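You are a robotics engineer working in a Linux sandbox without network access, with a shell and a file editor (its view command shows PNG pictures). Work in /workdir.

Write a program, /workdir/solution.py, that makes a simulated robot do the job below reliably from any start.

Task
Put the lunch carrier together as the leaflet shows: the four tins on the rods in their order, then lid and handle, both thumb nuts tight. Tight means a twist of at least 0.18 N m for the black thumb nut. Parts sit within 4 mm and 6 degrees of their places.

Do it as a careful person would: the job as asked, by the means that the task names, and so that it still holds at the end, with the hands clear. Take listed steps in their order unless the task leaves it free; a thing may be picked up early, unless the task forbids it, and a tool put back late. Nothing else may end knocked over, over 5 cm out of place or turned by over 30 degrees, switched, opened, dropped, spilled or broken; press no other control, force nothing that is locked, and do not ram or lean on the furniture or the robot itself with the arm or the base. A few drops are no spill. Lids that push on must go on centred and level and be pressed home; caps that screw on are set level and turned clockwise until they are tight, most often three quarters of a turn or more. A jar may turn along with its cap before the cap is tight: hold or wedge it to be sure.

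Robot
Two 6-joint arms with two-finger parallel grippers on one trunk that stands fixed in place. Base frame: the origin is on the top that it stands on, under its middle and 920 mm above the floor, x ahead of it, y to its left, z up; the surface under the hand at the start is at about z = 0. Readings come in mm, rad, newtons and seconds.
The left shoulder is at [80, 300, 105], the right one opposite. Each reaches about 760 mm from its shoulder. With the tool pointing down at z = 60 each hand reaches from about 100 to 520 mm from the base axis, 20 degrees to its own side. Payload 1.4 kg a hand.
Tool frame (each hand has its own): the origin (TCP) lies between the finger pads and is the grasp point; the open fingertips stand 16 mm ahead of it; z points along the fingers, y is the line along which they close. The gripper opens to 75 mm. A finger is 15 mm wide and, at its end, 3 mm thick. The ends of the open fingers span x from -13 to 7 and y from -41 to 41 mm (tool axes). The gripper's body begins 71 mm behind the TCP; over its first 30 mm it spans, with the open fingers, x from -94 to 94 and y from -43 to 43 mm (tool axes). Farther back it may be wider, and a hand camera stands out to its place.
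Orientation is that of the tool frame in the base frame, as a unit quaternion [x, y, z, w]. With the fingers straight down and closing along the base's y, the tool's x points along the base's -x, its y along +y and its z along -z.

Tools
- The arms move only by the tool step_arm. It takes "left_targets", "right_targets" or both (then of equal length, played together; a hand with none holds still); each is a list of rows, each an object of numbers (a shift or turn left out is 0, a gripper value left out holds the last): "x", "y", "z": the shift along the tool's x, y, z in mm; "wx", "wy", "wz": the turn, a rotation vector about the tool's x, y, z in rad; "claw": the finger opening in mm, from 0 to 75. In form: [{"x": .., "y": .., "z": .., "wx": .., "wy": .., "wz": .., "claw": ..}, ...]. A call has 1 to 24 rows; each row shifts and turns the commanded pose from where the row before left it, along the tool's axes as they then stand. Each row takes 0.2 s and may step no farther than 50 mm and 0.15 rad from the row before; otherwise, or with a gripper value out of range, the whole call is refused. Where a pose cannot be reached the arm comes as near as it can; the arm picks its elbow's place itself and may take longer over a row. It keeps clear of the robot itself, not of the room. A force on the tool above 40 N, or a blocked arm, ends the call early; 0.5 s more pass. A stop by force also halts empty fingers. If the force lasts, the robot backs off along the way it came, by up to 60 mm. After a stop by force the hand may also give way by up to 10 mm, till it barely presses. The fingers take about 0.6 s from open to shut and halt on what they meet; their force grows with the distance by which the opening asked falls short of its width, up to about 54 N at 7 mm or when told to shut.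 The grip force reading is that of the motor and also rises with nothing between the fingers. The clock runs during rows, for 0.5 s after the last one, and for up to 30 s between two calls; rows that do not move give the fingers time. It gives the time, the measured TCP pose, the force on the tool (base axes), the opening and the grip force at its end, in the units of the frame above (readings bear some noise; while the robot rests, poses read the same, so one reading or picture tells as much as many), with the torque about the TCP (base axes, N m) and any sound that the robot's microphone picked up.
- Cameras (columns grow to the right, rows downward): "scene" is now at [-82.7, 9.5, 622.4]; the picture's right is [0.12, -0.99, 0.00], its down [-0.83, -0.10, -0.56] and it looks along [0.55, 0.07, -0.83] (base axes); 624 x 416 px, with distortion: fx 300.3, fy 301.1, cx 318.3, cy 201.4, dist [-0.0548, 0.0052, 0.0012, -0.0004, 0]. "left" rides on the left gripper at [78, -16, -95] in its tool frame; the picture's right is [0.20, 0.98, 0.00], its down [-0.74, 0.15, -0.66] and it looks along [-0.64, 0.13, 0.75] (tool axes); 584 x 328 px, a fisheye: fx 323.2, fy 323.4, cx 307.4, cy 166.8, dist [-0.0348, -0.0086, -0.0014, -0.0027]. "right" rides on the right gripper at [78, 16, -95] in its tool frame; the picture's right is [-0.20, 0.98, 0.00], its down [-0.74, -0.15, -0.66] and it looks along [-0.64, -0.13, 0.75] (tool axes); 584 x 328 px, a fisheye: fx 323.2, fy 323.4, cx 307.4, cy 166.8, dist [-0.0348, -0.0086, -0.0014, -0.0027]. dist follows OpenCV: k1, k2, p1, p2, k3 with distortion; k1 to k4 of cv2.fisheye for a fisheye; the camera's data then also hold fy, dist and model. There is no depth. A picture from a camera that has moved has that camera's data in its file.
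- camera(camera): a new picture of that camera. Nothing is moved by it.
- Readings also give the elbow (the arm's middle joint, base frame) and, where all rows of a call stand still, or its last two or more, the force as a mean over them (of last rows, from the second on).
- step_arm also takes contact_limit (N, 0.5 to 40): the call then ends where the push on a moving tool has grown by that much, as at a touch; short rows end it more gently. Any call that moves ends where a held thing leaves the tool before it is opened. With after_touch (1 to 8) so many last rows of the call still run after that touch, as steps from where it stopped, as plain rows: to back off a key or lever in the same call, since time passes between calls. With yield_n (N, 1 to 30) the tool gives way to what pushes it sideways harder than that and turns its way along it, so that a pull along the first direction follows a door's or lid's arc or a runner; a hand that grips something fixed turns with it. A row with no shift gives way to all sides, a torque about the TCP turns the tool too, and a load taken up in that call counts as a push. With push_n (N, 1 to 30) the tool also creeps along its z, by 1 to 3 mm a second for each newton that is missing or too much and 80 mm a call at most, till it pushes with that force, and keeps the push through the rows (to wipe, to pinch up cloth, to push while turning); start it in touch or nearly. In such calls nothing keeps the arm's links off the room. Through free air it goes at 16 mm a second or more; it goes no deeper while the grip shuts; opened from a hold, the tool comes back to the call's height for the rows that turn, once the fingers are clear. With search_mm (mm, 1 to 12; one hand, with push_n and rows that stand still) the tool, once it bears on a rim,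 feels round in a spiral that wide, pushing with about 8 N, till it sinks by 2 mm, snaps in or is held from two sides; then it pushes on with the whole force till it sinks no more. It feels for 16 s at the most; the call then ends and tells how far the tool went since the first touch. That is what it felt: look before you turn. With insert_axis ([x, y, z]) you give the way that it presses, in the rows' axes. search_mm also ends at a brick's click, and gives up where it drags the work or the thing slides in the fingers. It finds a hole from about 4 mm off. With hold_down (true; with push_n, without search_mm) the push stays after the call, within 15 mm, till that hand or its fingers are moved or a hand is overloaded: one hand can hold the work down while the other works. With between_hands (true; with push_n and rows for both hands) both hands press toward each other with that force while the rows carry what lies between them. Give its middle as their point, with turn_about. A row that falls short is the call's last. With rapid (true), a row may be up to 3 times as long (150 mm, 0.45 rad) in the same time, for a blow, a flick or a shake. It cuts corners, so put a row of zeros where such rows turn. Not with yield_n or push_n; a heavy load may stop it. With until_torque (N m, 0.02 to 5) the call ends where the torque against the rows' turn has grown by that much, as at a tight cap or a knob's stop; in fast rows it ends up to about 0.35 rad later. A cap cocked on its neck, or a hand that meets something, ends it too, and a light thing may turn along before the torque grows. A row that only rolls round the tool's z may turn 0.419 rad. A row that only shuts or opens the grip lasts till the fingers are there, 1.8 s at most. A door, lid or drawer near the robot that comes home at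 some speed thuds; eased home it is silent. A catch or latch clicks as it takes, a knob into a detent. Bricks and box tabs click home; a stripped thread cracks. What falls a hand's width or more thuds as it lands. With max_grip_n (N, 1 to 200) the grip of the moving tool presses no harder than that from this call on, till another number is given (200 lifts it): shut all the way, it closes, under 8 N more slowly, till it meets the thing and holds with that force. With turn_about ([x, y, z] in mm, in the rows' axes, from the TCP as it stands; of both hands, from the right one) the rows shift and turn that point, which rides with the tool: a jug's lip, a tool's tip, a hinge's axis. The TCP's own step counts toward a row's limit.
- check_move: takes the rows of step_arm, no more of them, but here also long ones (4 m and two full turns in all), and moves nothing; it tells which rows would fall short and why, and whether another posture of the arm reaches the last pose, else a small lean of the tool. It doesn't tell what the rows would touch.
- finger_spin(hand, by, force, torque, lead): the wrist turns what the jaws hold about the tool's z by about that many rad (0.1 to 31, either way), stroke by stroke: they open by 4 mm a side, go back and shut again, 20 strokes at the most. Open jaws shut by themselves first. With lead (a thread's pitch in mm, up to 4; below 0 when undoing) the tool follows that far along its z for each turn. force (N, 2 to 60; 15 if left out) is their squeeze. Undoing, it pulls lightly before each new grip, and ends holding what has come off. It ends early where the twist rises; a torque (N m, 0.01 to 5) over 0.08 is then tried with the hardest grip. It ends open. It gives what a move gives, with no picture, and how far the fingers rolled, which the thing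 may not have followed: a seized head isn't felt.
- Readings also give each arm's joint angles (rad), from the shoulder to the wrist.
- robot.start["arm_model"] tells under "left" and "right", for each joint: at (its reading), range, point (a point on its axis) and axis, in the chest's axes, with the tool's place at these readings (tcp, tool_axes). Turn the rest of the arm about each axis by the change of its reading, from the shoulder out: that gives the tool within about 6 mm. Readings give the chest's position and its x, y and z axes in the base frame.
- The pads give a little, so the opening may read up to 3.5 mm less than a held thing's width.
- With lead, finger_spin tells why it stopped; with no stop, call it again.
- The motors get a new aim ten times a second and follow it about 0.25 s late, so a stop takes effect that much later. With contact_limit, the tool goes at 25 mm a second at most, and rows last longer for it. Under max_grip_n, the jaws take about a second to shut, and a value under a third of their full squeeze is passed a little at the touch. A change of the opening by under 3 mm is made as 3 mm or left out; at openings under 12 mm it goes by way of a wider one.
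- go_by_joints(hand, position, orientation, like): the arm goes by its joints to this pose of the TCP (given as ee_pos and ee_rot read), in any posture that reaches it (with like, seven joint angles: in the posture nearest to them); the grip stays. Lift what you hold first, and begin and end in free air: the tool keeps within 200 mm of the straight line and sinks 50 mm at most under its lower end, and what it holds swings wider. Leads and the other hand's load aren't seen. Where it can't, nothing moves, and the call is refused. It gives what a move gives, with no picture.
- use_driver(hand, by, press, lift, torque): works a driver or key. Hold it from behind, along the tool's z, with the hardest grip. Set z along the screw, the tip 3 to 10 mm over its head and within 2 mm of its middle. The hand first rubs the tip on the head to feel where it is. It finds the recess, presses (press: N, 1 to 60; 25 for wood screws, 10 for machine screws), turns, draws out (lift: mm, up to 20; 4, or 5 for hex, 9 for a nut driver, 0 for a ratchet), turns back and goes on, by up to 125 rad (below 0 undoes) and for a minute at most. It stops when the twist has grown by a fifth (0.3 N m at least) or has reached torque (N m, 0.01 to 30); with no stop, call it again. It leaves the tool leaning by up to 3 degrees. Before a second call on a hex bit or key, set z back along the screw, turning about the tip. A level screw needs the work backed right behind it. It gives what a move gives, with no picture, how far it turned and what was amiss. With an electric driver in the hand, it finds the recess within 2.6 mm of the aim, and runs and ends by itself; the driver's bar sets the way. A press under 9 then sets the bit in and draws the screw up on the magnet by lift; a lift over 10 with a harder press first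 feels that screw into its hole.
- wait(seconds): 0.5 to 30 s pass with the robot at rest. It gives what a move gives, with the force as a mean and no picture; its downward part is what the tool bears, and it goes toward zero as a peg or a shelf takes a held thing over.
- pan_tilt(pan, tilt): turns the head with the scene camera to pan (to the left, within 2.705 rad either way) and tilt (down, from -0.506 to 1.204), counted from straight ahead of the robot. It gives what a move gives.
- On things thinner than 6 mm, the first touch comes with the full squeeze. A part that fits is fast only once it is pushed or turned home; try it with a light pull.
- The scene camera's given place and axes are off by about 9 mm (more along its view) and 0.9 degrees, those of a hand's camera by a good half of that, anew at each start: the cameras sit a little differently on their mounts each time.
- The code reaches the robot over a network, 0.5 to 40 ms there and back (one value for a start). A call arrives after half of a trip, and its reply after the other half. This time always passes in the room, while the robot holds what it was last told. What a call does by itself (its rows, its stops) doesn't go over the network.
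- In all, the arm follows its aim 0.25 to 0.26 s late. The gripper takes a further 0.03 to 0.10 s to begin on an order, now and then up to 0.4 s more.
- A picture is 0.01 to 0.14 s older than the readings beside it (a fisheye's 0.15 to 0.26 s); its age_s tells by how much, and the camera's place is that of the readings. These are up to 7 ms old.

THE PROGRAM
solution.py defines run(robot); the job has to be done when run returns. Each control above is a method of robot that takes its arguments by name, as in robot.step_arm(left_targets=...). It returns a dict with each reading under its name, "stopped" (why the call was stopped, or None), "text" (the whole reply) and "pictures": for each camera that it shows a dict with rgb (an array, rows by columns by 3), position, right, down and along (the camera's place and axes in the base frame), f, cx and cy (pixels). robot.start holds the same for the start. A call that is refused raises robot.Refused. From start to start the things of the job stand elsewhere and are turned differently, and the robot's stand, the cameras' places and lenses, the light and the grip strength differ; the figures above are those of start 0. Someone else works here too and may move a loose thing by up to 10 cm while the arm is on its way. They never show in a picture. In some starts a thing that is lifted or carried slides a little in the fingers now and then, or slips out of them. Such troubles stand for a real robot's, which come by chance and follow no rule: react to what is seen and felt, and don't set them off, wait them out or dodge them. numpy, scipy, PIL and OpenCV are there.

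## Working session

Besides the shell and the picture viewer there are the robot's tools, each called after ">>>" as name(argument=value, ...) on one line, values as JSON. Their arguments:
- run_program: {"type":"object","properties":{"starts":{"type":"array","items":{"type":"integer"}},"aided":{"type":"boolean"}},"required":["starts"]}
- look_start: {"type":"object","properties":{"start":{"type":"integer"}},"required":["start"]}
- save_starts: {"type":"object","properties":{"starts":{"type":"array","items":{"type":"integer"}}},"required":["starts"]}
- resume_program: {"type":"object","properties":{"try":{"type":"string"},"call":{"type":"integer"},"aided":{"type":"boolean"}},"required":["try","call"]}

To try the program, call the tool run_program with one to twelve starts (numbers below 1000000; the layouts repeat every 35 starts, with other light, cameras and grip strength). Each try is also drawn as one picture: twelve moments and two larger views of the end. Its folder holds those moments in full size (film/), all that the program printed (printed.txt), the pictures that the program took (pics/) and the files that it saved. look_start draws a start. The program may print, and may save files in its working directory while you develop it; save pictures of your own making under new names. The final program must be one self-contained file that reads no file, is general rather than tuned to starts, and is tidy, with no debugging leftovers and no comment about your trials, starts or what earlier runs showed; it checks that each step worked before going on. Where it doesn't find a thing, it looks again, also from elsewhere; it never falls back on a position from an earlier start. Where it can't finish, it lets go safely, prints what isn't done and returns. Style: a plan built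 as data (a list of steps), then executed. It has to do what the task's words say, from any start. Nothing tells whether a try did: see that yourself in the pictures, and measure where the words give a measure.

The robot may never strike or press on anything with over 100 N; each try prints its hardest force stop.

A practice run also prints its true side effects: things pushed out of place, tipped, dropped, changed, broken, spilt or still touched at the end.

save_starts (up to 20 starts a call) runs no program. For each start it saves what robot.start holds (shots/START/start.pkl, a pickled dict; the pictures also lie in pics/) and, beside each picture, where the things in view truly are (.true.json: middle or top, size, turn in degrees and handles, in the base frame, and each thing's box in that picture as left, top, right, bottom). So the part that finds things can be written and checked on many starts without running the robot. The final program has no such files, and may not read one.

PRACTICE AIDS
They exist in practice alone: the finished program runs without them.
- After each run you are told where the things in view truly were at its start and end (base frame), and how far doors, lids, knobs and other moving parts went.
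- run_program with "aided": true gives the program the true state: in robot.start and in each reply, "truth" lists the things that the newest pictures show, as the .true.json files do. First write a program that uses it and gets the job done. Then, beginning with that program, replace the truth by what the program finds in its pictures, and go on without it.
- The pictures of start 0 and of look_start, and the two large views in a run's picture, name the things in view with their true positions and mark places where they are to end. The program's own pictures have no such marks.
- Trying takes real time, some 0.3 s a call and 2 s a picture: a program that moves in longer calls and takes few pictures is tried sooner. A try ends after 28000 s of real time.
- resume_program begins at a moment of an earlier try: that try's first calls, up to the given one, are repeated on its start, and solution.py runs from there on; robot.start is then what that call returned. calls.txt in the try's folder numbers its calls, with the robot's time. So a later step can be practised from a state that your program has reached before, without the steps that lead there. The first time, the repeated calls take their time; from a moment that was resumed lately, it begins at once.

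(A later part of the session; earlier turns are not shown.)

```bash
cd /workdir; cat src/82_look.py; cat src/95_plan.py
```

```text
# ---------------------------------------------------------------- looking around

# The right arm's joints, in degrees, for pictures of its half of the table from well above all that stands there.
SURVEY = np.array([
    [-21, -18, 95, 79, 42, 47], [-8, -6, 87, 55, -16, 108], [2, 3, 81, 68, 34, 107], [19, 5, 89, 22, 32, 106],
    [26, -18, 110, 25, 38, 106], [37, 7, 64, 79, 16, 41], [55, -11, 83, 77, 16, 49], [57, -9, 95, 79, -51, -108],
    [-29, -2, 84, 74, -25, -105], [-31, 7, 67, 73, 16, 49], [-31, 4, 80, 68, 41, 108], [-56, 15, 65, 68, 28, 103],
    [-60, -1, 86, 79, 48, 100], [-57, -10, 86, 71, 25, 43]]) * DEG
PARKED = np.array([-50, -25, 88, 72, 0, 0]) * DEG
PARTS = [("blue tin", TIN), ("white tin", TIN), ("red tin", TIN), ("green tin", TIN), ("lid", LID), ("frame", FRAME),
         ("handle", HANDLE), ("first nut", NUT), ("second nut", NUT)]
# The leaflet's order from the bottom up, and how high above the frame's foot each part comes to sit.
SEAT_HEIGHTS = {"blue tin": 6., "white tin": 53., "red tin": 100., "green tin": 147., "lid": 194.5, "handle": 208.5}


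def mirrored(hand, angles):
    return hand.true(angles * [hand.side, 1, 1, 1, hand.side, hand.side])


def park(cell, hand):
    if norm(hand.true(hand.wanted) - mirrored(hand, PARKED)) > 0.1:
        cell.travel(hand, mirrored(hand, PARKED))


def rise(cell):
    """Take both hands straight up out of whatever stands around them, leaning only as the wrists need."""
    for hand in cell.hands:
        x, y, z = hand.where()[:3, 3]
        outward = math.atan2(y - hand.base[1, 3], x - hand.base[0, 3])
        heights = np.linspace(z, 310, 20)[1:]
        tools = shift(x, y, heights) @ leaning(outward, np.interp(heights, [140, 180, 220, 310], [2, 9, 22, 42]) * DEG)
        stopped = cell.drive({hand: hand.solve(tools)}, LADEN)
        if stopped:
            raise Trouble("the %s hand could not rise: %s" % (hand.name, stopped))
        hand.claw = NARROW


def survey_shots(cell, scatter):
    """Pictures of the whole table; scatter (rad) makes the views differ from earlier ones."""
    shots = []
    for hand in cell.hands:
        if hand.held:
            continue
        hand.claw = NARROW
        for angles in SURVEY:
            tries = np.array([mirrored(hand, angles + cell.chance.normal(0, scatter + 0.005 * k, 6)) for k in range(30)])
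            fine = np.isfinite(cell.room(hand).cost(hand.tool(tries)[:, None], least=18))
            if fine.any():
                cell.travel(hand, tries[fine.argmax()])
                shots.append(cell.snap(hand))
        park(cell, hand)
    return shots


def find_parts(shots):
    """The parts and trays that the pictures show, and those that they don't."""
    plan, known, missing = GroundPlan(shots, WORK_AREA), [], []
    for name, shape in PARTS + [("tray", TRAY)] * 2:
        thing = Thing(name, shape, np.eye(4))
        found = identify(plan, thing, [0 if shape in (FRAME, TRAY) else TRAY_FLOOR], known)
        (known if found else missing).append(thing)
    return known, missing


def survey(cell):
    """Calibrate the arms, and find the parts and the trays."""
    rise(cell)
    for attempt in range(3):
        shots = survey_shots(cell, 0.05 * attempt)
        calibration = Calibration(cell.hands, shots)
        rims = tin_rims(shots)
        calibration.anchor({rim: standing_spread(8) for rim in rims}, rims)
        known, missing = find_parts(shots)
        if not missing:
            calibration.anchor({thing: standing_spread(2) for thing in known}, known)
            for thing in known:
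                thing.pose = levelled(thing.pose)
            cell.things = known
            cell.frame = cell.named("frame")
            return
    raise Trouble("not found: " + ", ".join(thing.name for thing in missing))


def stands_there(shots, thing, things):
    """Whether the pictures show the thing about where it is thought to be; if so its pose is put right."""
    before, rivals = thing.pose, []
    for pose, spread in ((levelled(before), standing_spread(3, 1)), (before, leaning_spread(3)))[:1 + can_lean(thing)]:
        thing.pose = pose
        views = best_shots(shots, thing, things, 8)
        if views:
            best_fit(views, {thing: spread}, things)
            rivals.append(copy.copy(thing))
    thing.pose = before
    return choose_pose(thing, rivals)


def whole_carrier(cell):
    """The frame and all that is on it as one thing, which is easier to see than any of its parts."""
    parts = [(part.shape, seat[:3, 3]) for part, seat in {cell.frame: shift(), **cell.seats}.items()]
    body = np.vstack([shape.body + np.r_[place, 0, 0, 0, 0] for shape, place in parts])
    ends = np.vstack([shape.ends + np.r_[place, 0, 0, 0, 0] for shape, place in parts])
    solids = [Solid(solid.points + place) for shape, place in parts for solid in shape.solids]
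    return Thing("carrier", Shape(body, ends, solids), cell.frame.pose)


def look_again(cell):
    """Look over the whole table, and search for all that is not where it was."""
    for attempt in range(3):
        shots, carrier = survey_shots(cell, 0.05 * attempt), whole_carrier(cell)
        things = [carrier] + [thing for thing in cell.things if thing is not cell.frame and thing not in cell.seats]
        known = [thing for thing in things if stands_there(shots, thing, things)]
        plan = GroundPlan(shots, WORK_AREA)
        for thing in things:
            feet = [0] if thing is carrier or thing.shape is TRAY else [TRAY_FLOOR, 0] + can_lean(thing) * [10]
            if thing not in known and identify(plan, thing, feet, known, can_lean(thing)):
                known.append(thing)
        cell.stand_frame(carrier.pose[:3, 3], yaw_of(carrier.pose))
        lost = [thing.name for thing in things
                if thing not in known and thing.shape is not TRAY and not has_slid_down(cell, shots, thing)]
        if not lost:
            return
        print("Not seen:", ", ".join(lost))


def is_seated(cell, part):
    """Whether the part is in its place on the rods; if so it counts as one with the frame from now on."""
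    for seat in shift(z=SEAT_HEIGHTS[part.name]) @ turn(Z, [0, math.pi]):
        if norm(carry(part.pose - cell.frame.pose @ seat, part.shape.holes)).max() < 7:
            cell.seats[part] = seat
    return part in cell.seats


def has_slid_down(cell, shots, part):
    """Whether a part that has left the fingers over the rods has come to its seat by itself."""
    if part.name not in SEAT_HEIGHTS or list(SEAT_HEIGHTS).index(part.name) != len(cell.seats):
        return False
    before, part.pose = part.pose, cell.frame.pose @ shift(z=SEAT_HEIGHTS[part.name])
    if stands_there(shots, part, cell.things) and is_seated(cell, part):
        return True
    part.pose = before
    return False


def stations(cell, hand, targets, focus, count):
    """True angles from which the hand's camera sees much of the targets' ends around the focus, from several sides."""
    tries, draw, hand.claw = 9000, cell.chance.uniform, NARROW
    outward = math.atan2(*(focus - hand.base[:3, 3])[1::-1])
    tools = leaning(outward + draw(-1.3, 1.3, tries), draw(0.1, 1.3, tries)) @ turn(Z, draw(-2, 2, tries))
    rays = unit(np.c_[draw(-0.5, 0.5, tries), draw(-0.3, 0.1, tries), np.ones(tries)])
    rays = ((tools @ hand.camera_on_tool())[:, :3, :3] @ rays[..., None])[..., 0]
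    for nearest, farthest in ((150, 270), (270, 350), (350, 450)):
        tools[:, :3, 3] += focus - draw(nearest, farthest, (tries, 1)) * rays - (tools @ hand.camera_on_tool())[:, :3, 3]
        free = tools[(hand.room(hand.solve(tools)) > 4 * DEG) & (rays[:, 2] < 0.1)][:1200]
        free = free[np.isfinite(cell.room(hand).cost(free[:, None], least=24))][:100]
        if len(free) >= count:
            break
    else:
        raise Trouble("the %s hand finds no place to look from" % hand.name)
    shot, worth, cameras = copy.copy(hand.last_shot), np.zeros(len(free)), free @ hand.camera_on_tool()
    shot.postures = {each: (each.now, each.opening) for each in cell.hands}
    things = [thing for thing in cell.things if thing.shape is not TRAY and norm(thing.pose[:2, 3] - focus[:2]) < 100]
    for k, shot.pose in enumerate(cameras):
        for thing in targets:
            index, points = seen_edges(shot, thing, things)[:2]
            weight = (index >= len(thing.shape.body)) * np.exp(-(norm(points - focus) / 130) ** 4)
            weight *= 200 / norm(points - shot.pose[:3, 3])
            worth[k] += sum(math.sqrt(weight[side * thing.shape.edges[index, 0] > 0].sum()) for side in (1, -1))
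    ways, chosen = unit(focus - cameras[:, :3, 3]), []
    for _ in range(count):
        chosen.append(worth.argmax())
        worth *= 1 - 0.9 * np.maximum(dot(ways, ways[chosen[-1]]), 0) ** 4
    return list(hand.solve(free[chosen]))


def views_from(cell, hand, places):
    """A picture from each of the places, the nearest first; one that can't be reached gives way to the hand's own."""
    shots, left = [], list(range(len(places)))
    while left:
        left.sort(key=lambda k: -norm(places[k] - hand.true(hand.wanted)))
        k = left.pop()
        try:
            if norm(places[k] - hand.true(hand.wanted)) > 0.01:
                cell.travel(hand, places[k])
        except NoWay:
            places[k] = hand.true(hand.wanted)
        shots.append(cell.snap(hand))
    return shots


# ---------------------------------------------------------------- the job

def draw_back(cell, hand):
    """Take an empty hand out from whatever may stand around its fingers."""
    if hand.where()[2, 3] > 290:
        return
    ease(cell, hand)
    cell.set_claw([hand], max(hand.claw, hand.opening + 14))
    for back in (STAND_OFF, STAND_OFF / 2):
        goal = hand.meant() @ shift(z=-back)
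        if np.isfinite(cell.room(hand).cost(goal[None], least=0)):
            cell.slide(hand, goal, 8)
            return


def put_back(cell, hand):
    """Leave the held thing where it is if something holds it there, or else at a free place nearby."""
    thing, hand.wanted = hand.held, hand.now
    if thing.shape is NUT and over_rods(cell, thing) and stays_down(cell, hand, 9):
        note_nut_on_rod(cell, thing)
    if thing is cell.frame or thing in cell.seats or not lift(cell, hand):
        return let_go(cell, hand, check=False)
    places = free_places(cell, thing)
    costs = grip_cost(cell, hand, thing, places, hand.grip[None])[:, 0] + 2 * norm((places - thing.pose)[:, :2, 3])
    if not np.isfinite(costs).any():
        raise Trouble("no place to put the %s down" % thing.name)
    put_aside(cell, hand, places[costs.argmin()])


def clear_hands(cell):
    """Empty both hands and take them out of the way."""
    for hand in sorted(cell.hands, key=lambda hand: hand.held is not None):
        try:
            if hand.held:
                put_back(cell, hand)
        except Trouble as trouble:
            print("While putting back:", trouble)
            if hand.held:
                raise
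        draw_back(cell, hand)
        park(cell, hand)


def regroup(cell):
    """After a step has failed: free the hands, and find out how things stand."""
    if cell.last_grip:
        cell.failed_grips.append(cell.last_grip)
    clear_hands(cell)
    if cell.frame:
        look_again(cell)


PLAN = ([("find the parts", survey), ("stand the frame within reach of both hands", set_up_frame)]
        + [("put the %s on the rods" % name, put_on_rods, name) for name in SEAT_HEIGHTS]
        + [("start the left nut", start_nut, LEFT), ("start the right nut", start_nut, RIGHT)]
        + [("tighten both nuts", tighten_nuts), ("take the hands clear", clear_hands)])
TRIES = 6


def carry_out(cell, what, skill, *details):
    """Do one step of the plan, with a few tries; returns whether it worked."""
    for attempt in range(TRIES):
        try:
            if attempt:
                regroup(cell)
            cell.last_grip = None
            skill(cell, *details)
            print("Done:", what)
            return True
        except (Trouble, ValueError, cell.robot.Refused) as trouble:
            print("Could not %s: %s" % (what, trouble))
    return False


def run(robot):
    cell = Cell(robot)
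    for number, step in enumerate(PLAN):
        if not carry_out(cell, *step):
            carry_out(cell, "let go and take the hands clear", clear_hands)
            print("Not done:", "; ".join(what for what, *_ in PLAN[number:]))
            return
```

```bash
cd /workdir; cat src/10_geom.py src/20_arm.py src/30_shot.py
```

```text
"""Put the lunch carrier together: four tins, the lid and the handle on the rods, and both thumb nuts tight.

The hand cameras calibrate the arms and find the parts by their edges. One hand brings each part over the rods while
the other watches from the side. At the end both hands run the nuts down together, so that the carrier can't turn.
Lengths are in mm and angles in rad. PLAN, at the end of the file, lists the steps."""
import copy
import math
from dataclasses import dataclass, field

import cv2
import numpy as np
import scipy.fft
import scipy.sparse
from scipy.spatial import ConvexHull
from scipy.spatial.transform import Rotation

DEG = math.pi / 180
X, Y, Z = 0, 1, 2


class Trouble(Exception):
    """A step did not work out."""


class NoWay(Trouble):
    """An arm has no clear way to where it should go."""


# ---------------------------------------------------------------- poses (4 x 4, mm; leading axes allowed)

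def turn(axis, angle):
    angle = np.asarray(angle, float)
    pose = np.tile(np.eye(4), angle.shape + (1, 1))
    i, j = (axis + 1) % 3, (axis + 2) % 3
    pose[..., i, i] = pose[..., j, j] = np.cos(angle)
    pose[..., j, i] = np.sin(angle)
    pose[..., i, j] = -np.sin(angle)
    return pose


def shift(x=0., y=0., z=0.):
    offset = np.stack(np.broadcast_arrays(x, y, z), -1)
    pose = np.tile(np.eye(4), offset.shape[:-1] + (1, 1))
    pose[..., :3, 3] = offset
    return pose


def pose_of(position, rotation):
    pose = np.eye(4)
    pose[:3, :3], pose[:3, 3] = rotation, position
    return pose


def standing(x, y, z, yaw):
    return shift(x, y, z) @ turn(Z, yaw)


def leaning(azimuth, tilt):
    """The tool pointing down, its fingertips leaning by tilt towards azimuth, closing horizontally."""
    return turn(Z, azimuth) @ turn(Y, math.pi - np.asarray(tilt))


def yaw_of(pose):
    return math.atan2(pose[1, 0], pose[0, 0])


def tilt_of(pose):
    return math.acos(min(1., pose[2, 2]))


def levelled(pose):
    return standing(*pose[:3, 3], yaw_of(pose))


def inverse(pose):
    return np.linalg.inv(pose)


def carry(pose, points):
    return np.asarray(points, float) @ np.swapaxes(pose[..., :3, :3], -1, -2) + pose[..., None, :3, 3]


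def nudged(pose, step):
    """The pose turned about its own origin by step[:3] and shifted by step[3:], in base axes."""
    return pose_of(pose[:3, 3] + step[3:], Rotation.from_rotvec(step[:3]).as_matrix() @ pose[:3, :3])


def step_between(a, b):
    return np.r_[Rotation.from_matrix(b[:3, :3] @ a[:3, :3].T).as_rotvec(), b[:3, 3] - a[:3, 3]]


def norm(vectors):
    return np.sqrt(np.sum(np.square(vectors), -1))


def unit(vectors):
    return vectors / np.maximum(norm(vectors), 1e-9)[..., None]


def dot(a, b):
    return np.sum(a * b, -1)


def wrapped(angle, period=2 * math.pi):
    return (angle + period / 2) % period - period / 2


def combinations(*values):
    return [grid.ravel() for grid in np.meshgrid(*values, indexing="ij")]


# ---------------------------------------------------------------- the arms

UPPER_ARM, FOREARM, WRIST_LINK = 264., (245., 0., 60.), 73.9
WRIST_TO_TCP = np.array([44., 0., 166.4])
JOINT_LOW = np.array([-2.5, -1.536, 0.42, -1.536, -1.535, -2.059])
JOINT_HIGH = np.array([2.5, 2.059, 3.054, 1.536, 1.535, 2.059])
JOINT_AXES = np.array([[0, 0, 1], [0, 1, 0], [0, 1, 0], [0, 1, 0], [-1, 0, 0], [0, 0, 1]], float)
LINK_MASSES = np.array([0., 1.2, 1.0, 0.45, 0.4, 0.7])
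LINK_MIDDLES = np.array([[0, 0, 0], [0, 0, 132], [122, 0, 30], [0, 0, 37], [0, 0, 10], [4, 0, 76]], float)
JOINT_PLAY = np.array([0., 0.1, 0.1, 0.12, 0.12, 0.15]) * DEG
# An arm's flaws: joint offsets, joint compliances (per N m), errors of the camera's mount and of the arm's own mount.
OFFSETS, COMPLIANCES, CAMERA_MOUNT, ARM_MOUNT = [slice(at, at + 6) for at in range(0, 24, 6)]
FLAW_MEAN = np.r_[np.array([0, .2, -.4, 0, 0, 0, 0, .045, .06, .27, .5, .5]) * DEG, np.zeros(7), -.75 * DEG, 0, 0, 0, 2]
FLAW_SPREAD = np.r_[np.array([.7, .7, .7, 3, 3, 3, .001, .02, .03, .1, .2, .25, .5, .5, .5]) * DEG, 4, 4, 4,
                    np.array([.7, .7, .001]) * DEG, 10, 4, 3]
JOINT_SCATTER = np.array([.11, .05, .06, .08, .09, .1]) * DEG


class Arm:
    """Kinematics of one arm. `read` angles are the motors' own; `true` angles include offsets and sag."""

    def __init__(self, name):
        self.name = name
        self.side = 1 if name == "right" else -1
        self.base = shift(60, -300 * self.side, 105)
        axes = np.array([[-.203 * self.side, -.7387, -.6428], [.9791, -.153 * self.side, -.133 * self.side],
                         [0, -.6564, .7545]])
        self.mount = pose_of([78, 16 * self.side, -95], Rotation.from_matrix(axes).as_matrix())
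        self.flaws = FLAW_MEAN.copy()

    def shoulder(self):
        return nudged(self.base, self.flaws[ARM_MOUNT])

    def links(self, angles):
        """The frames of the six links, each with its origin on its joint's axis."""
        q = np.moveaxis(np.asarray(angles), -1, 0)
        chain = [self.shoulder() @ turn(Z, q[0])]
        for link in (shift(20) @ turn(Y, q[1]), shift(z=UPPER_ARM) @ turn(Y, q[2] - math.pi / 2),
                     shift(*FOREARM) @ turn(Y, q[3] + math.pi / 2), shift(z=WRIST_LINK) @ turn(X, -q[4]),
                     turn(Z, q[5])):
            chain.append(chain[-1] @ link)
        return np.stack(chain, -3)

    def tool(self, angles):
        return self.links(angles)[..., 5, :, :] @ shift(*WRIST_TO_TCP)

    def solve(self, tool):
        """Joint angles for a pose of the tool; NaN where it is too far."""
        tool = inverse(self.shoulder()) @ tool
        tool_x, tool_z = tool[..., :3, 0], tool[..., :3, 2]
        wrist = tool[..., :3, 3] - tool[..., :3, :3] @ WRIST_TO_TCP
        azimuth = np.arctan2(wrist[..., 1], wrist[..., 0])
        plane = turn(Z, azimuth)[..., :3, :]
        outward, across, up = plane[..., 0], plane[..., 1], plane[..., 2]
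        sideways = np.arcsin(np.clip(dot(tool_z, across), -1, 1))
        pitch = np.arctan2(dot(tool_z, outward), -tool_z[..., 2])
        out = dot(wrist, outward) - WRIST_LINK * np.sin(pitch) - 20
        high = wrist[..., 2] + WRIST_LINK * np.cos(pitch)
        span, forearm = np.hypot(out, high), norm(np.array(FOREARM))
        with np.errstate(invalid="ignore"):
            shoulder = np.arctan2(out, high) - np.arccos(
                (UPPER_ARM ** 2 + span ** 2 - forearm ** 2) / (2 * UPPER_ARM * span))
            elbow = math.pi + math.atan2(FOREARM[2], FOREARM[0]) - np.arccos(
                (UPPER_ARM ** 2 + forearm ** 2 - span ** 2) / (2 * UPPER_ARM * forearm))
        unrolled = -outward * np.cos(pitch)[..., None] - up * np.sin(pitch)[..., None]
        roll = np.arctan2(dot(tool_x, np.cross(tool_z, unrolled)), dot(tool_x, unrolled))
        return np.stack([azimuth, shoulder, elbow, math.pi - pitch - shoulder - elbow, sideways, roll], -1)

    def axes(self, angles):
        links = self.links(angles)
        return links, links[..., :3, 3], (links[..., :3, :3] @ JOINT_AXES[:, :, None])[..., 0]

    def jacobian(self, angles, point):
        """How a point that rides on the tool turns and shifts with each joint."""
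        _, origins, axes = self.axes(angles)
        return np.vstack([axes.T, np.cross(axes, point - origins).T])

    def gravity(self, angles):
        """The torque of the arm's weight on each joint, N m."""
        links, origins, axes = self.axes(angles)
        middles = origins + (links[..., :3, :3] @ LINK_MIDDLES[:, :, None])[..., 0]
        moments = np.flip(np.cumsum(np.flip(middles * LINK_MASSES[:, None], -2), -2), -2)
        moments -= origins * np.cumsum(LINK_MASSES[::-1])[::-1, None]
        return 9.81e-3 * dot(np.cross(moments, [0, 0, -1]), axes)

    def true(self, read):
        torque = self.gravity(read + self.flaws[OFFSETS])
        play = JOINT_PLAY * np.tanh(torque / [.3, .3, .3, .05, .05, .05])
        return read + self.flaws[OFFSETS] + self.flaws[COMPLIANCES] * torque + play

    def read(self, true):
        read = true - self.flaws[OFFSETS]
        for _ in range(2):
            read = read + true - self.true(read)
        return read

    def room(self, true):
        """How far the nearest joint limit is, rad, a stretched elbow counting more; negative if out of reach."""
        read = true - self.flaws[OFFSETS]
        return np.nan_to_num(np.minimum((read - JOINT_LOW) * [1, 1, 0.4, 1, 1, 1], JOINT_HIGH - read).min(-1), nan=-1.)

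    def camera_on_tool(self):
        return nudged(self.mount, self.flaws[CAMERA_MOUNT])

    def reading(self, reply):
        """The read angles from a reply, averaged over its two accounts of them."""
        q = np.delete(reply[self.name + "_joint angles"], 2)
        q = np.r_[self.side * q[0], q[1:4], self.side * (math.pi / 2 - q[4]), self.side * q[5]]
        told = pose_of(reply[self.name + "_ee_pos"], Rotation.from_quat(reply[self.name + "_ee_rot"]).as_matrix())
        told = self.shoulder() @ inverse(self.base) @ told
        both = self.solve(nudged(self.tool(q), step_between(self.tool(q), told) * [.5, .5, .5, .7, .7, .7]))
        return both if np.abs(both - q).max() < 0.02 else q


# ---------------------------------------------------------------- pictures of the hand cameras

class Shot:
    """A fisheye picture by one arm, with the read angles and openings of both: {arm: (angles, opening)}."""

    def __init__(self, arm, postures, picture):
        self.arm, self.postures, self.read = arm, postures, postures[arm][0]
        self.rgb = np.asarray(picture["rgb"], np.uint8)
        self.focal, self.middle = np.array([[picture["f"], picture["fy"]], [picture["cx"], picture["cy"]]])
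        self.bend = list(picture["dist"][:4])[::-1] + [1.]
        self.kept_gradients = None
        self.pose = arm.tool(arm.true(self.read)) @ arm.camera_on_tool()

    def hands(self):
        """(pose, solid) for the fingers and palms that may hide something."""
        own = self.pose @ inverse(self.arm.camera_on_tool())
        return [pair for arm, (read, opening) in self.postures.items()
                for pair in hand_solids(own if arm is self.arm else arm.tool(arm.true(read)), opening)]

    def rays(self, pixels):
        """Unit directions in the camera's axes."""
        flat = (pixels - self.middle) / self.focal
        angle = radius = norm(flat)
        for _ in range(6):
            angle = radius / np.polyval(self.bend, angle ** 2)
        return np.c_[unit(flat) * np.sin(angle)[:, None], np.cos(angle)]

    def project(self, points):
        local = (points - self.pose[:3, 3]) @ self.pose[:3, :3]
        angle = np.minimum(np.arctan2(norm(local[..., :2]), local[..., 2]), 1.4)
        return self.middle + self.focal * unit(local[..., :2]) * (angle * np.polyval(self.bend, angle ** 2))[..., None]

    def gradients(self):
        """The change of colour per pixel to the right and downward, relative to the brightness around."""
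        if self.kept_gradients is None:
            colour = cv2.GaussianBlur(self.rgb.astype(np.float32), (0, 0), 0.6)
            level = cv2.GaussianBlur(colour.mean(2), (0, 0), 6)[..., None] + 50
            self.kept_gradients = np.float16([cv2.Scharr(colour, -1, *way) / 32 / level for way in ((1, 0), (0, 1))])
        return np.float32(self.kept_gradients)

    def edge_tensors(self):
        """Per pixel the structure tensor (xx, xy, yy) of its edge, levelled out and a little blurred."""
        by_x, by_y = self.gradients()
        tensor = np.dstack([dot(by_x, by_x), dot(by_x, by_y), dot(by_y, by_y)])
        return cv2.GaussianBlur(tensor / (tensor[..., :1] + tensor[..., 2:] + 0.05 ** 2), (0, 0), 1.2)


def landmarks(shot):
    """Distinct spots of a picture: their pixels, rays and descriptions."""
    grey = cv2.cvtColor(shot.rgb, cv2.COLOR_RGB2GRAY)
    grey = (255 * np.minimum(grey / np.percentile(grey, 99), 1) ** 0.7).astype(np.uint8)
    spots, words = cv2.SIFT_create(1500, contrastThreshold=0.015, enable_precise_upscale=True).detectAndCompute(grey, None)
    pixels = np.array([spot.pt for spot in spots]).reshape(-1, 2)
    keep = (norm(pixels - shot.middle) < 310) & (np.array([spot.size for spot in spots]) < 9)
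    words = words[keep] if len(spots) else np.zeros((0, 128), np.float32)
    return pixels[keep], shot.rays(pixels[keep]), np.sqrt(words / words.sum(1, keepdims=True))


def shared_landmarks(shots):
    """For all pairs of pictures the spots that both show: (first picture, second picture, first ray, second ray)."""
    marks = [landmarks(shot) for shot in shots]
    found = []
    for i, (pixels_i, rays_i, words_i) in enumerate(marks):
        for j, (pixels_j, rays_j, words_j) in enumerate(marks[:i]):
            if min(len(words_i), len(words_j)) < 10 or norm(shots[i].pose[:3, 3] - shots[j].pose[:3, 3]) < 50:
                continue
            alike = words_i @ words_j.T
            own, best = np.arange(len(alike)), alike.argmax(1)
            mutual, first = alike.argmax(0)[best] == own, alike[own, best]
            alike[own, best] = 0
            keep = mutual & (1 - first < 0.56 * (1 - alike.max(1))) & (norm(pixels_i - pixels_j[best]) > 4)
            if keep.sum() >= 6:
                found.append((np.full(keep.sum(), i), np.full(keep.sum(), j), rays_i[keep], rays_j[best[keep]]))
    if not found:
        raise Trouble("the pictures have nothing in common")
    return [np.concatenate(column) for column in zip(*found)]


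class Calibration:
    """Finds the arms' flaws from pictures: the rays to each spot that two of them share have to meet."""

    def __init__(self, arms, shots):
        self.arms, self.shots = arms, shots
        self.mean = np.r_[np.zeros(6 * len(shots)), np.tile(FLAW_MEAN, len(arms))]
        self.spread = np.r_[np.tile(JOINT_SCATTER, len(shots)), np.tile(FLAW_SPREAD, len(arms))]
        self.state = self.mean.copy()
        self.moves = self.pose_cameras()
        self.pairs = shared_landmarks(shots)
        for tolerance in np.r_[np.geomspace(0.08, 0.001, 22), [0.001] * 5]:
            self.covariance = self.improve(tolerance)

    def pose_cameras(self):
        """Set the flaws and the cameras' poses from the state; returns how the poses change with it."""
        count, flaws = len(self.shots), len(FLAW_MEAN)
        moves = np.zeros((6 * count, len(self.state)))
        for arm, values in zip(self.arms, self.state[6 * count:].reshape(-1, flaws)):
            arm.flaws = values.copy()
        for i, shot in enumerate(self.shots):
            arm, own, at = shot.arm, slice(6 * i, 6 * i + 6), 6 * count + flaws * self.arms.index(shot.arm)
            angles = arm.true(shot.read) + self.state[own]
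            tool = arm.tool(angles)
            shot.pose = tool @ arm.camera_on_tool()
            joints, by_shoulder = arm.jacobian(angles, shot.pose[:3, 3]), np.eye(6)
            by_shoulder[3:, :3] = np.cross(np.eye(3), (shot.pose - arm.shoulder())[:3, 3]).T
            moves[own, own] = joints
            moves[own, at:at + flaws] = np.c_[joints, joints * arm.gravity(angles), np.kron(np.eye(2), tool[:3, :3]),
                                              by_shoulder]
        return moves

    def improve(self, tolerance):
        """One least-squares step, heeding rays that meet within about the tolerance; returns the state's covariance."""
        first, second, rays_a, rays_b = self.pairs
        poses = np.array([shot.pose for shot in self.shots])
        a = (poses[first, :3, :3] @ rays_a[:, :, None])[..., 0]
        b = (poses[second, :3, :3] @ rays_b[:, :, None])[..., 0]
        between = poses[second, :3, 3] - poses[first, :3, 3]
        way = unit(between)
        size = np.hypot(norm(np.cross(way, a)), norm(np.cross(way, b))) + 0.05
        miss = dot(np.cross(a, b), way)
        meet = (dot(a - b, way) > -3 * tolerance) / (1 + (miss / size / tolerance) ** 2)
        weight = meet / size / (2 * tolerance)
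        by_shift = (np.cross(a, b) - miss[:, None] * way) / norm(between)[:, None]
        slopes = np.c_[np.cross(a, np.cross(b, way)), -by_shift, np.cross(b, np.cross(way, a)), by_shift]
        columns = np.c_[6 * first[:, None] + np.arange(6), 6 * second[:, None] + np.arange(6)].ravel()
        slopes = scipy.sparse.csr_matrix(((slopes * weight[:, None]).ravel(), (np.arange(len(columns)) // 12, columns)),
                                         (len(first), len(self.moves)))
        covariance = np.linalg.inv(self.moves.T @ (slopes.T @ slopes).toarray() @ self.moves + np.diag(self.spread ** -2))
        self.state -= covariance @ (self.moves.T @ (slopes.T @ (miss * weight))
                                    + (self.state - self.mean) / self.spread ** 2)
        self.moves = self.pose_cameras()
        return covariance

    def anchor(self, loose, things):
        """Settle what rays alone leave open (scale, height, the level) by things of known size on the table."""
        before = [shot.pose for shot in self.shots]
        trust = np.linalg.inv(self.moves @ self.covariance @ self.moves.T)
        fit(self.shots, loose, things, (16, 11, 7, 4, 3), trust)
        steps = np.concatenate([step_between(pose, shot.pose) for pose, shot in zip(before, self.shots)])
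        self.state += self.covariance @ self.moves.T @ trust @ steps
        self.moves = self.pose_cameras()
```

```bash
cd /workdir; cat src/50_fit.py src/70_room.py
```

```text
# ---------------------------------------------------------------- fitting shapes to the edges in pictures

@dataclass(eq=False)
class Thing:
    name: str
    shape: Shape
    pose: np.ndarray
    support: tuple = (0., 0.)     # the share of its body's and of its ends' edges that the last fit found
    seen: float = 0.              # the same for all its edges together


FINGER = [Solid([(x, y, z) for z, xs, thick in layers for x in xs for y in (0, thick)]) for layers in (
    ((16, (-6, 6), 3), (0, (-20, 7), 5.5), (-14, (-31, 8), 8.5)),
    ((-14, (-31, 8), 8.5), (-55, (-93, 10), 27), (-70, (-93, 10), 27)))]
PALM = [block((-95, 11), (-50, 50), (-88, -55)), block((-74, -14), (-30, 30), (-200, -88))]
CAMERA_SPREAD = np.r_[[0.12 * DEG] * 3, [0.8] * 3]


def hand_solids(tool, opening):
    """(pose, solid) for the two fingers and the palm."""
    fingers = [tool @ np.diag([1., side, 1, 1]) @ shift(y=opening / 2) for side in (1, -1)]
    return [(pose, solid) for pose in fingers for solid in FINGER] + [(tool, solid) for solid in PALM]


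def seen_edges(shot, thing, things):
    """The thing's edge points in the shot, unhidden: (their indices, places, pixels, normals in the picture)."""
    eye, edges = shot.pose[:3, 3], thing.shape.edges
    points, tangents = carry(thing.pose, edges[:, :3]), edges[:, 3:6] @ thing.pose[:3, :3].T
    across = np.cross(tangents, unit(points - eye))
    points = points + edges[:, 6:] * (unit(across) + edges[:, 6:] * np.cross(unit(across), tangents)
                                      / dot(points - eye, np.cross(tangents, unit(across)))[:, None])
    pixels = shot.project(points)
    index = np.flatnonzero((pixels > 4).all(1) & (pixels < np.array(shot.rgb.shape[1::-1]) - 5).all(1)
                           & (norm(across) > 0.2))
    screens = [(pose, solid, 2.) for pose, solid in shot.hands()]
    screens += [(other.pose, solid, -0.4) for other in things for solid in other.shape.solids]
    for pose, solid, grown in screens:
        local = carry(inverse(pose), np.vstack([eye, points[index]]))
        index = index[~solid.hides(local[0], local[1:], grown)]
    along = unit(shot.project(points[index] + 0.1 * tangents[index]) - pixels[index])
    return index, points[index], pixels[index], along[:, ::-1] * [1, -1]


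def sampled(image, pixels):
    pixels = pixels.astype(np.float32)
    return cv2.remap(image, pixels[..., 0], pixels[..., 1], cv2.INTER_LINEAR, borderMode=cv2.BORDER_REPLICATE)


def edge_candidates(shot, pixels, normals, reach):
    """The best few edges along each normal: their offsets in pixels and their strengths from 0 to 1."""
    offsets = np.arange(-reach, reach + 0.1, 0.5)
    tangents = normals[:, None, ::-1] * [1, -1]
    spots = pixels[:, None] + offsets[:, None] * normals[:, None]
    by_x, by_y = [sum(sampled(image, spots + side * tangents) for side in (-1.3, 0, 1.3)) / 3
                  for image in shot.gradients()]
    across = norm(by_x * normals[:, None, :1] + by_y * normals[:, None, 1:])
    aligned = across ** 2 / (norm(by_x) ** 2 + norm(by_y) ** 2 + 1e-9)
    before, here, after = across[:, :-2], across[:, 1:-1], across[:, 2:]
    strength = (here > before) * (here >= after) * here ** 2 / (here ** 2 + 0.035 ** 2) * aligned[:, 1:-1] ** 3
    offset = offsets[1:-1] + 0.25 * (after - before) / np.maximum(2 * here - before - after, 1e-9)
    best = np.argsort(-strength, 1)[:, :3 + int(reach // 4)]
    strength = np.take_along_axis(strength, best, 1)
    return np.where(strength > 0, np.take_along_axis(offset, best, 1), 0), strength


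def fit(shots, loose, things, reaches=(8, 4, 3), camera_trust=None):
    """Move the things in `loose` (thing: spread of its pose) till their edges lie on those in the shots.

    Each camera may shift too, as far as camera_trust (the inverse covariance of all their poses) allows.
    `things` are all that can hide an edge."""
    movers = list(loose) + shots
    start = [mover.pose for mover in movers]
    prior = np.diag(np.concatenate(list(loose.values()) + [CAMERA_SPREAD] * len(shots)) ** -2.)
    if camera_trust is not None:
        prior[6 * len(loose):, 6 * len(loose):] = camera_trust
    for thing in loose:
        thing.support, thing.seen = (0., 0.), 0.
    for reach in reaches:
        slopes, offsets, strengths, owners = [], [], [], []
        for s, shot in enumerate(shots, len(loose)):
            for t, thing in enumerate(loose):
                index, points, pixels, normals = seen_edges(shot, thing, things)
                if not len(index):
                    continue
                by_shift = dot(shot.project(points + 0.1 * np.eye(3)[:, None]) - pixels, normals).T / 0.1
                slope = np.zeros((len(index), len(movers), 6))
                for k, sign in ((t, 1), (s, -1)):
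                    slope[:, k] = sign * np.c_[np.cross(points - movers[k].pose[:3, 3], by_shift), by_shift]
                offset, strength = edge_candidates(shot, pixels, normals, reach)
                slopes.append(slope.reshape(len(index), -1))
                offsets.append(offset)
                strengths.append(strength)
                owners.append(2 * t + (index >= len(thing.shape.body)))
        if not slopes:
            return
        slopes, offsets, strengths, owners = map(np.concatenate, (slopes, offsets, strengths, owners))
        moved = np.concatenate([step_between(a, mover.pose) for a, mover in zip(start, movers)])
        step = np.zeros(len(prior))
        for blur in np.geomspace(reach / 2.5, max(0.6, reach / 10), 12):
            likely = strengths * np.exp(-0.5 * ((offsets - (slopes @ step)[:, None]) / blur) ** 2)
            likely /= likely.sum(1, keepdims=True) + 0.15
            trust = 0.3 / (blur ** 2 + 0.3)
            normal = trust * (slopes.T * likely.sum(1)) @ slopes + prior
            step = np.linalg.solve(normal, trust * slopes.T @ dot(likely, offsets) - prior @ moved)
        for mover, own in zip(movers, step.reshape(-1, 6)):
            mover.pose = nudged(mover.pose, own)
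    found = (strengths * (np.abs(offsets - (slopes @ step)[:, None]) < 1)).max(1)
    hits, counts = np.bincount(owners, found, 2 * len(loose)), np.bincount(owners, minlength=2 * len(loose)) + 5
    for thing, own_hits, own_counts in zip(loose, hits.reshape(-1, 2), counts.reshape(-1, 2)):
        thing.support, thing.seen = tuple(own_hits / own_counts), own_hits.sum() / own_counts.sum()


def paleness(shot, nut, moves):
    """How light the picture is where the black nut would show after each move, as a logarithm; its top may glare."""
    spots = carry(moves @ nut.pose, np.transpose(combinations([-6, 0, 6], [-6, 0, 6], [6, 10, 14])))
    darker = np.sort(sampled(shot.rgb, shot.project(spots)).mean(2))[:, :18]
    return np.log((darker.mean(1) + 15) / (shot.rgb.mean() + 15))


def edge_scores(shot, thing, things, moves, first_edge=0):
    """How well each of the moves (base axes) lays the thing's edges on those in the shot, from -1 to 1."""
    index, points, _, normals = seen_edges(shot, thing, things)
    chosen = np.flatnonzero(index >= first_edge)[::1 + len(index) * len(moves) // 400000]
    if not len(chosen):
        return np.zeros(len(moves))
    x, y = normals[chosen].T
    xx, xy, yy = np.moveaxis(sampled(shot.edge_tensors(), shot.project(carry(moves, points[chosen]))), -1, 0)
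    return ((xx - yy) * (x * x - y * y) + 4 * xy * x * y).sum(1) / (len(chosen) + 10)


def other_guesses(shots, thing, things, doubtful):
    """Poses beyond the reach of a fit: the thing turned about its axis, or, if its place is doubtful, shifted."""
    guesses = []
    if thing.shape in (TIN, LID):
        turns = thing.pose @ turn(Z, np.arange(-25, 25, 0.5) * DEG) @ inverse(thing.pose)
        best = turns[np.argmax(sum(edge_scores(shot, thing, things, turns, len(thing.shape.body)) for shot in shots))]
        guesses += [best @ thing.pose] if abs(yaw_of(best)) > 2.5 * DEG else []
    if doubtful:
        shot, across = shots[-1], np.arange(-21, 22, 1.)
        shifts = shift(*shot.pose[:3, :3] @ combinations(across, across, [-12, 0, 12]))
        shifts = shifts[np.abs(shifts[:, 2, 3]) < 9]
        scores = edge_scores(shot, thing, things, shifts)
        if thing.shape is NUT:
            scores = scores - 0.15 * paleness(shot, thing, shifts)
        for _ in range(4):
            best = shifts[scores.argmax()]
            guesses.append(best @ thing.pose)
            scores[norm((shifts - best)[:, :3, 3] @ shot.pose[:3, :2]) < 3] = -np.inf
    return guesses


def best_fit(shots, loose, things):
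    """Fit from several beginnings, and keep what finds the most edges; returns whether all is there."""
    movers, results = list(loose) + shots, []
    expected = {thing: thing.pose for thing in loose}

    def states():
        return [vars(mover).copy() for mover in movers]

    def restore(saved):
        for mover, state in zip(movers, saved):
            vars(mover).update(state)

    def margin(thing):
        pale = paleness(shots[-1], thing, shift()[None])[0] + 0.5 if thing.shape is NUT else 0
        return thing.seen - 0.28 - 0.008 * min(norm((thing.pose - expected[thing])[:3, 3]), 12) - 0.4 * max(pale, 0)

    def attempt(reaches):
        fit(shots, loose, things, reaches)
        results.append((sum(thing.support[1] + 2 * margin(thing) for thing in loose), states()))

    def best():
        return max(results, key=lambda result: result[0])[1]

    start = states()
    for reaches in ((4, 3, 2), (9, 5, 3, 2), (20, 12, 7, 4, 2)):
        restore(start)
        attempt(reaches)
    for thing in loose:
        restore(so_far := best())
        for guess in other_guesses(shots, thing, things, margin(thing) < 0.1):
            restore(so_far)
            thing.pose = guess
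            attempt((6, 3, 2))
    restore(best())
    return all(margin(thing) > 0 for thing in loose)


# ---------------------------------------------------------------- room to move

def row_of_balls(start, end, radius):
    count = 1 + math.ceil(norm(np.subtract(end, start)) / (1.3 * radius))
    return np.c_[np.linspace(start, end, count), np.full(count, radius)]


# Balls (x, y, z, radius) that fill a finger and the rest of the hand (tool axes), and the links (their own axes).
FINGER_BALLS = np.vstack([row_of_balls((back, y, z), (front, y, z), radius) for z, back, front, y, radius in (
    (13.5, -5, 4, 1.5, 2.7), (7, -10, 4, 2, 3.2), (-1, -17, 3.5, 2.5, 3.8), (-10, -24, 3, 3.5, 4.8),
    (-20, -31, 2, 5.5, 6.8), (-31, -42, 0, 8, 9), (-45, -61, -3, 11, 12))])
HAND_BALLS = np.vstack([row_of_balls((-78, y, -70), (-8, y, -70), 20) for y in (-28, 0, 28)]
                       + [row_of_balls((-44, 0, -110), (-44, 0, -180), 34), row_of_balls((20, 0, -100), (55, 0, -100), 20),
                          row_of_balls((84, -15, -102), (84, 15, -102), 22)])
LINK_BALLS = {1: row_of_balls((0, 0, 0), (0, 0, UPPER_ARM), 55), 2: row_of_balls((40, 0, 50), FOREARM, 48),
              4: row_of_balls((-40, 0, 0), (-70, 0, 0), 38)}
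FIXTURES = [Thing(name, Shape(NO_EDGES, NO_EDGES, solids), place) for name, solids, place in (
    ("trunk", [drum(60, 0, 130, 8),
               Solid(np.vstack([drum(32, 120, 130, 8).points, drum(40, 600, 700, -70).points]))], shift()),
    ("left base", [drum(62, 0, 150), block((-45, 45), (-105, 105), (0, 8))], shift(60, 300)),
    ("right base", [drum(62, 0, 150), block((-45, 45), (-105, 105), (0, 8))], shift(60, -300)),
    ("back of the table", [Solid([(x, y, z) for x, z in ((550, 0), (615, 280), (900, 280), (900, 0))
                                  for y in (-900, 250)]),
                           block((635, 900), (250, 900), (0, 280))], shift()),
    ("ends of the table", [block((0, 900), (-900, -630), (0, 150)), block((0, 900), (860, 1100), (0, 280))], shift()))]
UNSEEN = Thing("things not seen yet", Shape(NO_EDGES, NO_EDGES, [block((170, 700), (-900, 900), (0, 240))]), shift())
PLENTY = 40.
JOINT_REACH = np.array([450., 400, 300, 250, 180, 100])    # about how far the hand goes, mm per rad


def balls_of(arm, angles, opening):
    """Middles and radii of the balls that fill the arm, the hand's first."""
    fingers = FINGER_BALLS + [0, opening / 2, 0, 0]
    hand, links = np.vstack([fingers, fingers * [1, -1, 1, 1], HAND_BALLS]), arm.links(angles)
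    middles = [carry(links[..., 5, :, :] @ shift(*WRIST_TO_TCP), hand[:, :3])]
    middles += [carry(links[..., link, :, :], balls[:, :3]) for link, balls in LINK_BALLS.items()]
    return np.concatenate(middles, -2), np.concatenate([hand[:, 3]] + [balls[:, 3] for balls in LINK_BALLS.values()])


def gaps_to(things, middles, radii):
    """For each set of balls its gap to each thing, up to PLENTY."""
    gaps = np.full((len(middles), len(things)), PLENTY)
    for k, thing in enumerate(things):
        local = carry(inverse(thing.pose), middles)
        near = (local[..., 2] - radii < thing.shape.height + PLENTY) & (
            norm(local[..., :2]) - radii < thing.shape.radius + PLENTY)
        (sets, balls), local = np.nonzero(near), local[near]
        for solid in thing.shape.solids:
            np.minimum.at(gaps[:, k], sets, solid.distance(local, radii[balls] + PLENTY) - radii[balls])
    return gaps


def gap_between(middles, radii, others, other_radii):
    return (norm(middles[..., :, None, :] - others[..., None, :, :]) - radii[:, None] - other_radii).min((-1, -2))


@dataclass
class Room:
    """What one arm has to keep clear of, with this opening and this load (points in the tool's axes)."""
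    arm: Arm
    opening: float
    things: list
    load: np.ndarray = field(default_factory=lambda: np.zeros((0, 3)))
    other_arm: tuple = None
    spills: bool = False

    def gaps(self, angles):
        middles, radii = balls_of(self.arm, angles, self.opening)
        hand = 2 * len(FINGER_BALLS) + len(HAND_BALLS)
        upper_arm = slice(hand, hand + len(LINK_BALLS[1]))
        coarse = slice(2 * len(FINGER_BALLS), hand)
        gaps = [gap_between(middles[:, coarse], radii[coarse], middles[:, upper_arm], radii[upper_arm])]
        middles = np.concatenate([middles, carry(self.arm.tool(angles), self.load)], 1)
        radii = np.r_[radii, np.full(len(self.load), 3.)]
        if self.other_arm:
            gaps.append(gap_between(middles[:, ::2], radii[::2] + 12, *self.other_arm))
        outer = np.delete(middles, upper_arm, 1), np.delete(radii, upper_arm)
        gaps.append((outer[0][..., 2] - outer[1]).min(1))
        moving = np.delete(middles, [hand, hand + 1], 1), np.delete(radii, [hand, hand + 1])
        return np.minimum(np.c_[np.transpose(gaps), gaps_to(self.things, *moving), gaps_to(FIXTURES, *outer)], PLENTY)

    def cost(self, tools, least=2.):
        """For poses of the tool (..., steps, 4, 4): how cramped the worst step is; infinite if one won't do."""
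        angles = self.arm.solve(tools)
        room = self.arm.room(angles).min(-1) / DEG
        cost, fine = np.full(room.shape, np.inf), room > 2.5
        if fine.any():
            gaps = self.gaps(angles[fine].reshape(-1, 6)).reshape(fine.sum(), angles.shape[-2], -1).min(1)
            cramped = np.sum(np.maximum(25 - gaps, 0) ** 2, 1) + 4 * np.maximum(10 - room[fine], 0) ** 2
            cost[fine] = np.where(gaps.min(1) > least, cramped, np.inf)
        return cost

    def between(self, start, goal):
        """Joint angles along the way; a load that can spill keeps its tilt."""
        count = 2 + int(np.abs(goal - start) @ JOINT_REACH / 10)
        angles = np.linspace(start, goal, count)
        if self.spills:
            tools = self.arm.tool(angles)
            ups = Rotation.from_matrix(tools[:, :3, :3]).inv().apply([0, 0, 1])
            wanted = unit(np.linspace(ups[0], ups[-1], count))
            tools[:, :3, :3] = tools[:, :3, :3] @ Rotation.from_rotvec(np.cross(wanted, ups)).as_matrix()
            angles = self.arm.solve(tools)
        return angles

    def route(self, start, goal, chance):
        """A clear way between two sets of joint angles, found by growing trees from both; and its margin."""
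        ends = np.array([start, goal])
        end_places, end_gaps = self.arm.tool(ends)[:, :3, 3], self.gaps(ends)
        least_room = min(DEG, self.arm.room(ends).min() - 0.2 * DEG)

        def clear_part(first, second):
            way = self.between(first, second)
            reached = np.argmin(np.r_[self.arm.room(way) >= least_room, False])
            for at in range(0, reached, 24):
                piece = way[at:min(at + 24, reached)]
                travelled = norm(self.arm.tool(piece)[:, None, :3, 3] - end_places)
                fine = (self.gaps(piece) >= np.minimum(margin, (end_gaps - 2 + 0.15 * travelled[..., None]).min(1))).all(1)
                if not fine.all():
                    return way[:int(0.8 * (at + fine.argmin()))], False
            return (way, True) if reached == len(way) else (way[:int(0.8 * reached)], False)

        def shortened(way):
            for share in chance.uniform(-0.2, 1.2, (25, 2)):
                first, last = np.sort(np.clip(share, 0, 1) * (len(way) - 1)).astype(int)
                short, whole = clear_part(way[first], way[last])
                if whole and len(short) < last - first:
                    way = np.vstack([way[:first], short, way[last + 1:]])
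            return way

        for margin, count in ((24, 150), (17, 300), (11, 500), (6, 500)):
            way, whole = clear_part(start, goal)
            if whole:
                return way, margin
            trees = [start[None]], [goal[None]]
            for k, target in enumerate(self.stops(start, goal, count, chance)):
                halves = {}
                for end in (k % 2, 1 - k % 2):
                    branch = min(trees[end], key=lambda grown: norm((grown[-1] - target) * JOINT_REACH))
                    way, whole = clear_part(branch[-1], target)
                    if whole or len(way) > 4:
                        branch = np.vstack([branch, way])
                        trees[end].append(branch)
                    halves[end], target = branch, branch[-1]
                if whole:
                    return shortened(np.vstack([halves[0], halves[1][::-1]])), margin
        raise NoWay("no clear way for the %s arm" % self.arm.name)

    def stops(self, start, goal, count, chance):
        """Joint angles drawn at random, mostly higher and nearer to the shoulder than the straight way."""
        share, boldness = np.clip(chance.uniform(-0.4, 1.4, (12 * count, 1)), 0, 1), chance.random((12 * count, 1))
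        angles = start + share * (goal - start) + boldness * chance.normal([0, -.5, 0, 0, 0, 0], 0.5, (len(share), 6))
        if self.spills:
            tools = turn(Z, chance.normal(0, boldness[:, 0])) @ self.arm.tool(np.where(share < 0.5, start, goal))
            tools[:, :3, 3] = self.arm.tool(angles)[:, :3, 3]
            angles = self.arm.solve(tools)
        angles = angles[self.arm.room(angles) > 2 * DEG]
        return angles[self.arm.tool(angles)[:, 2, 3] > 60][:count]
```

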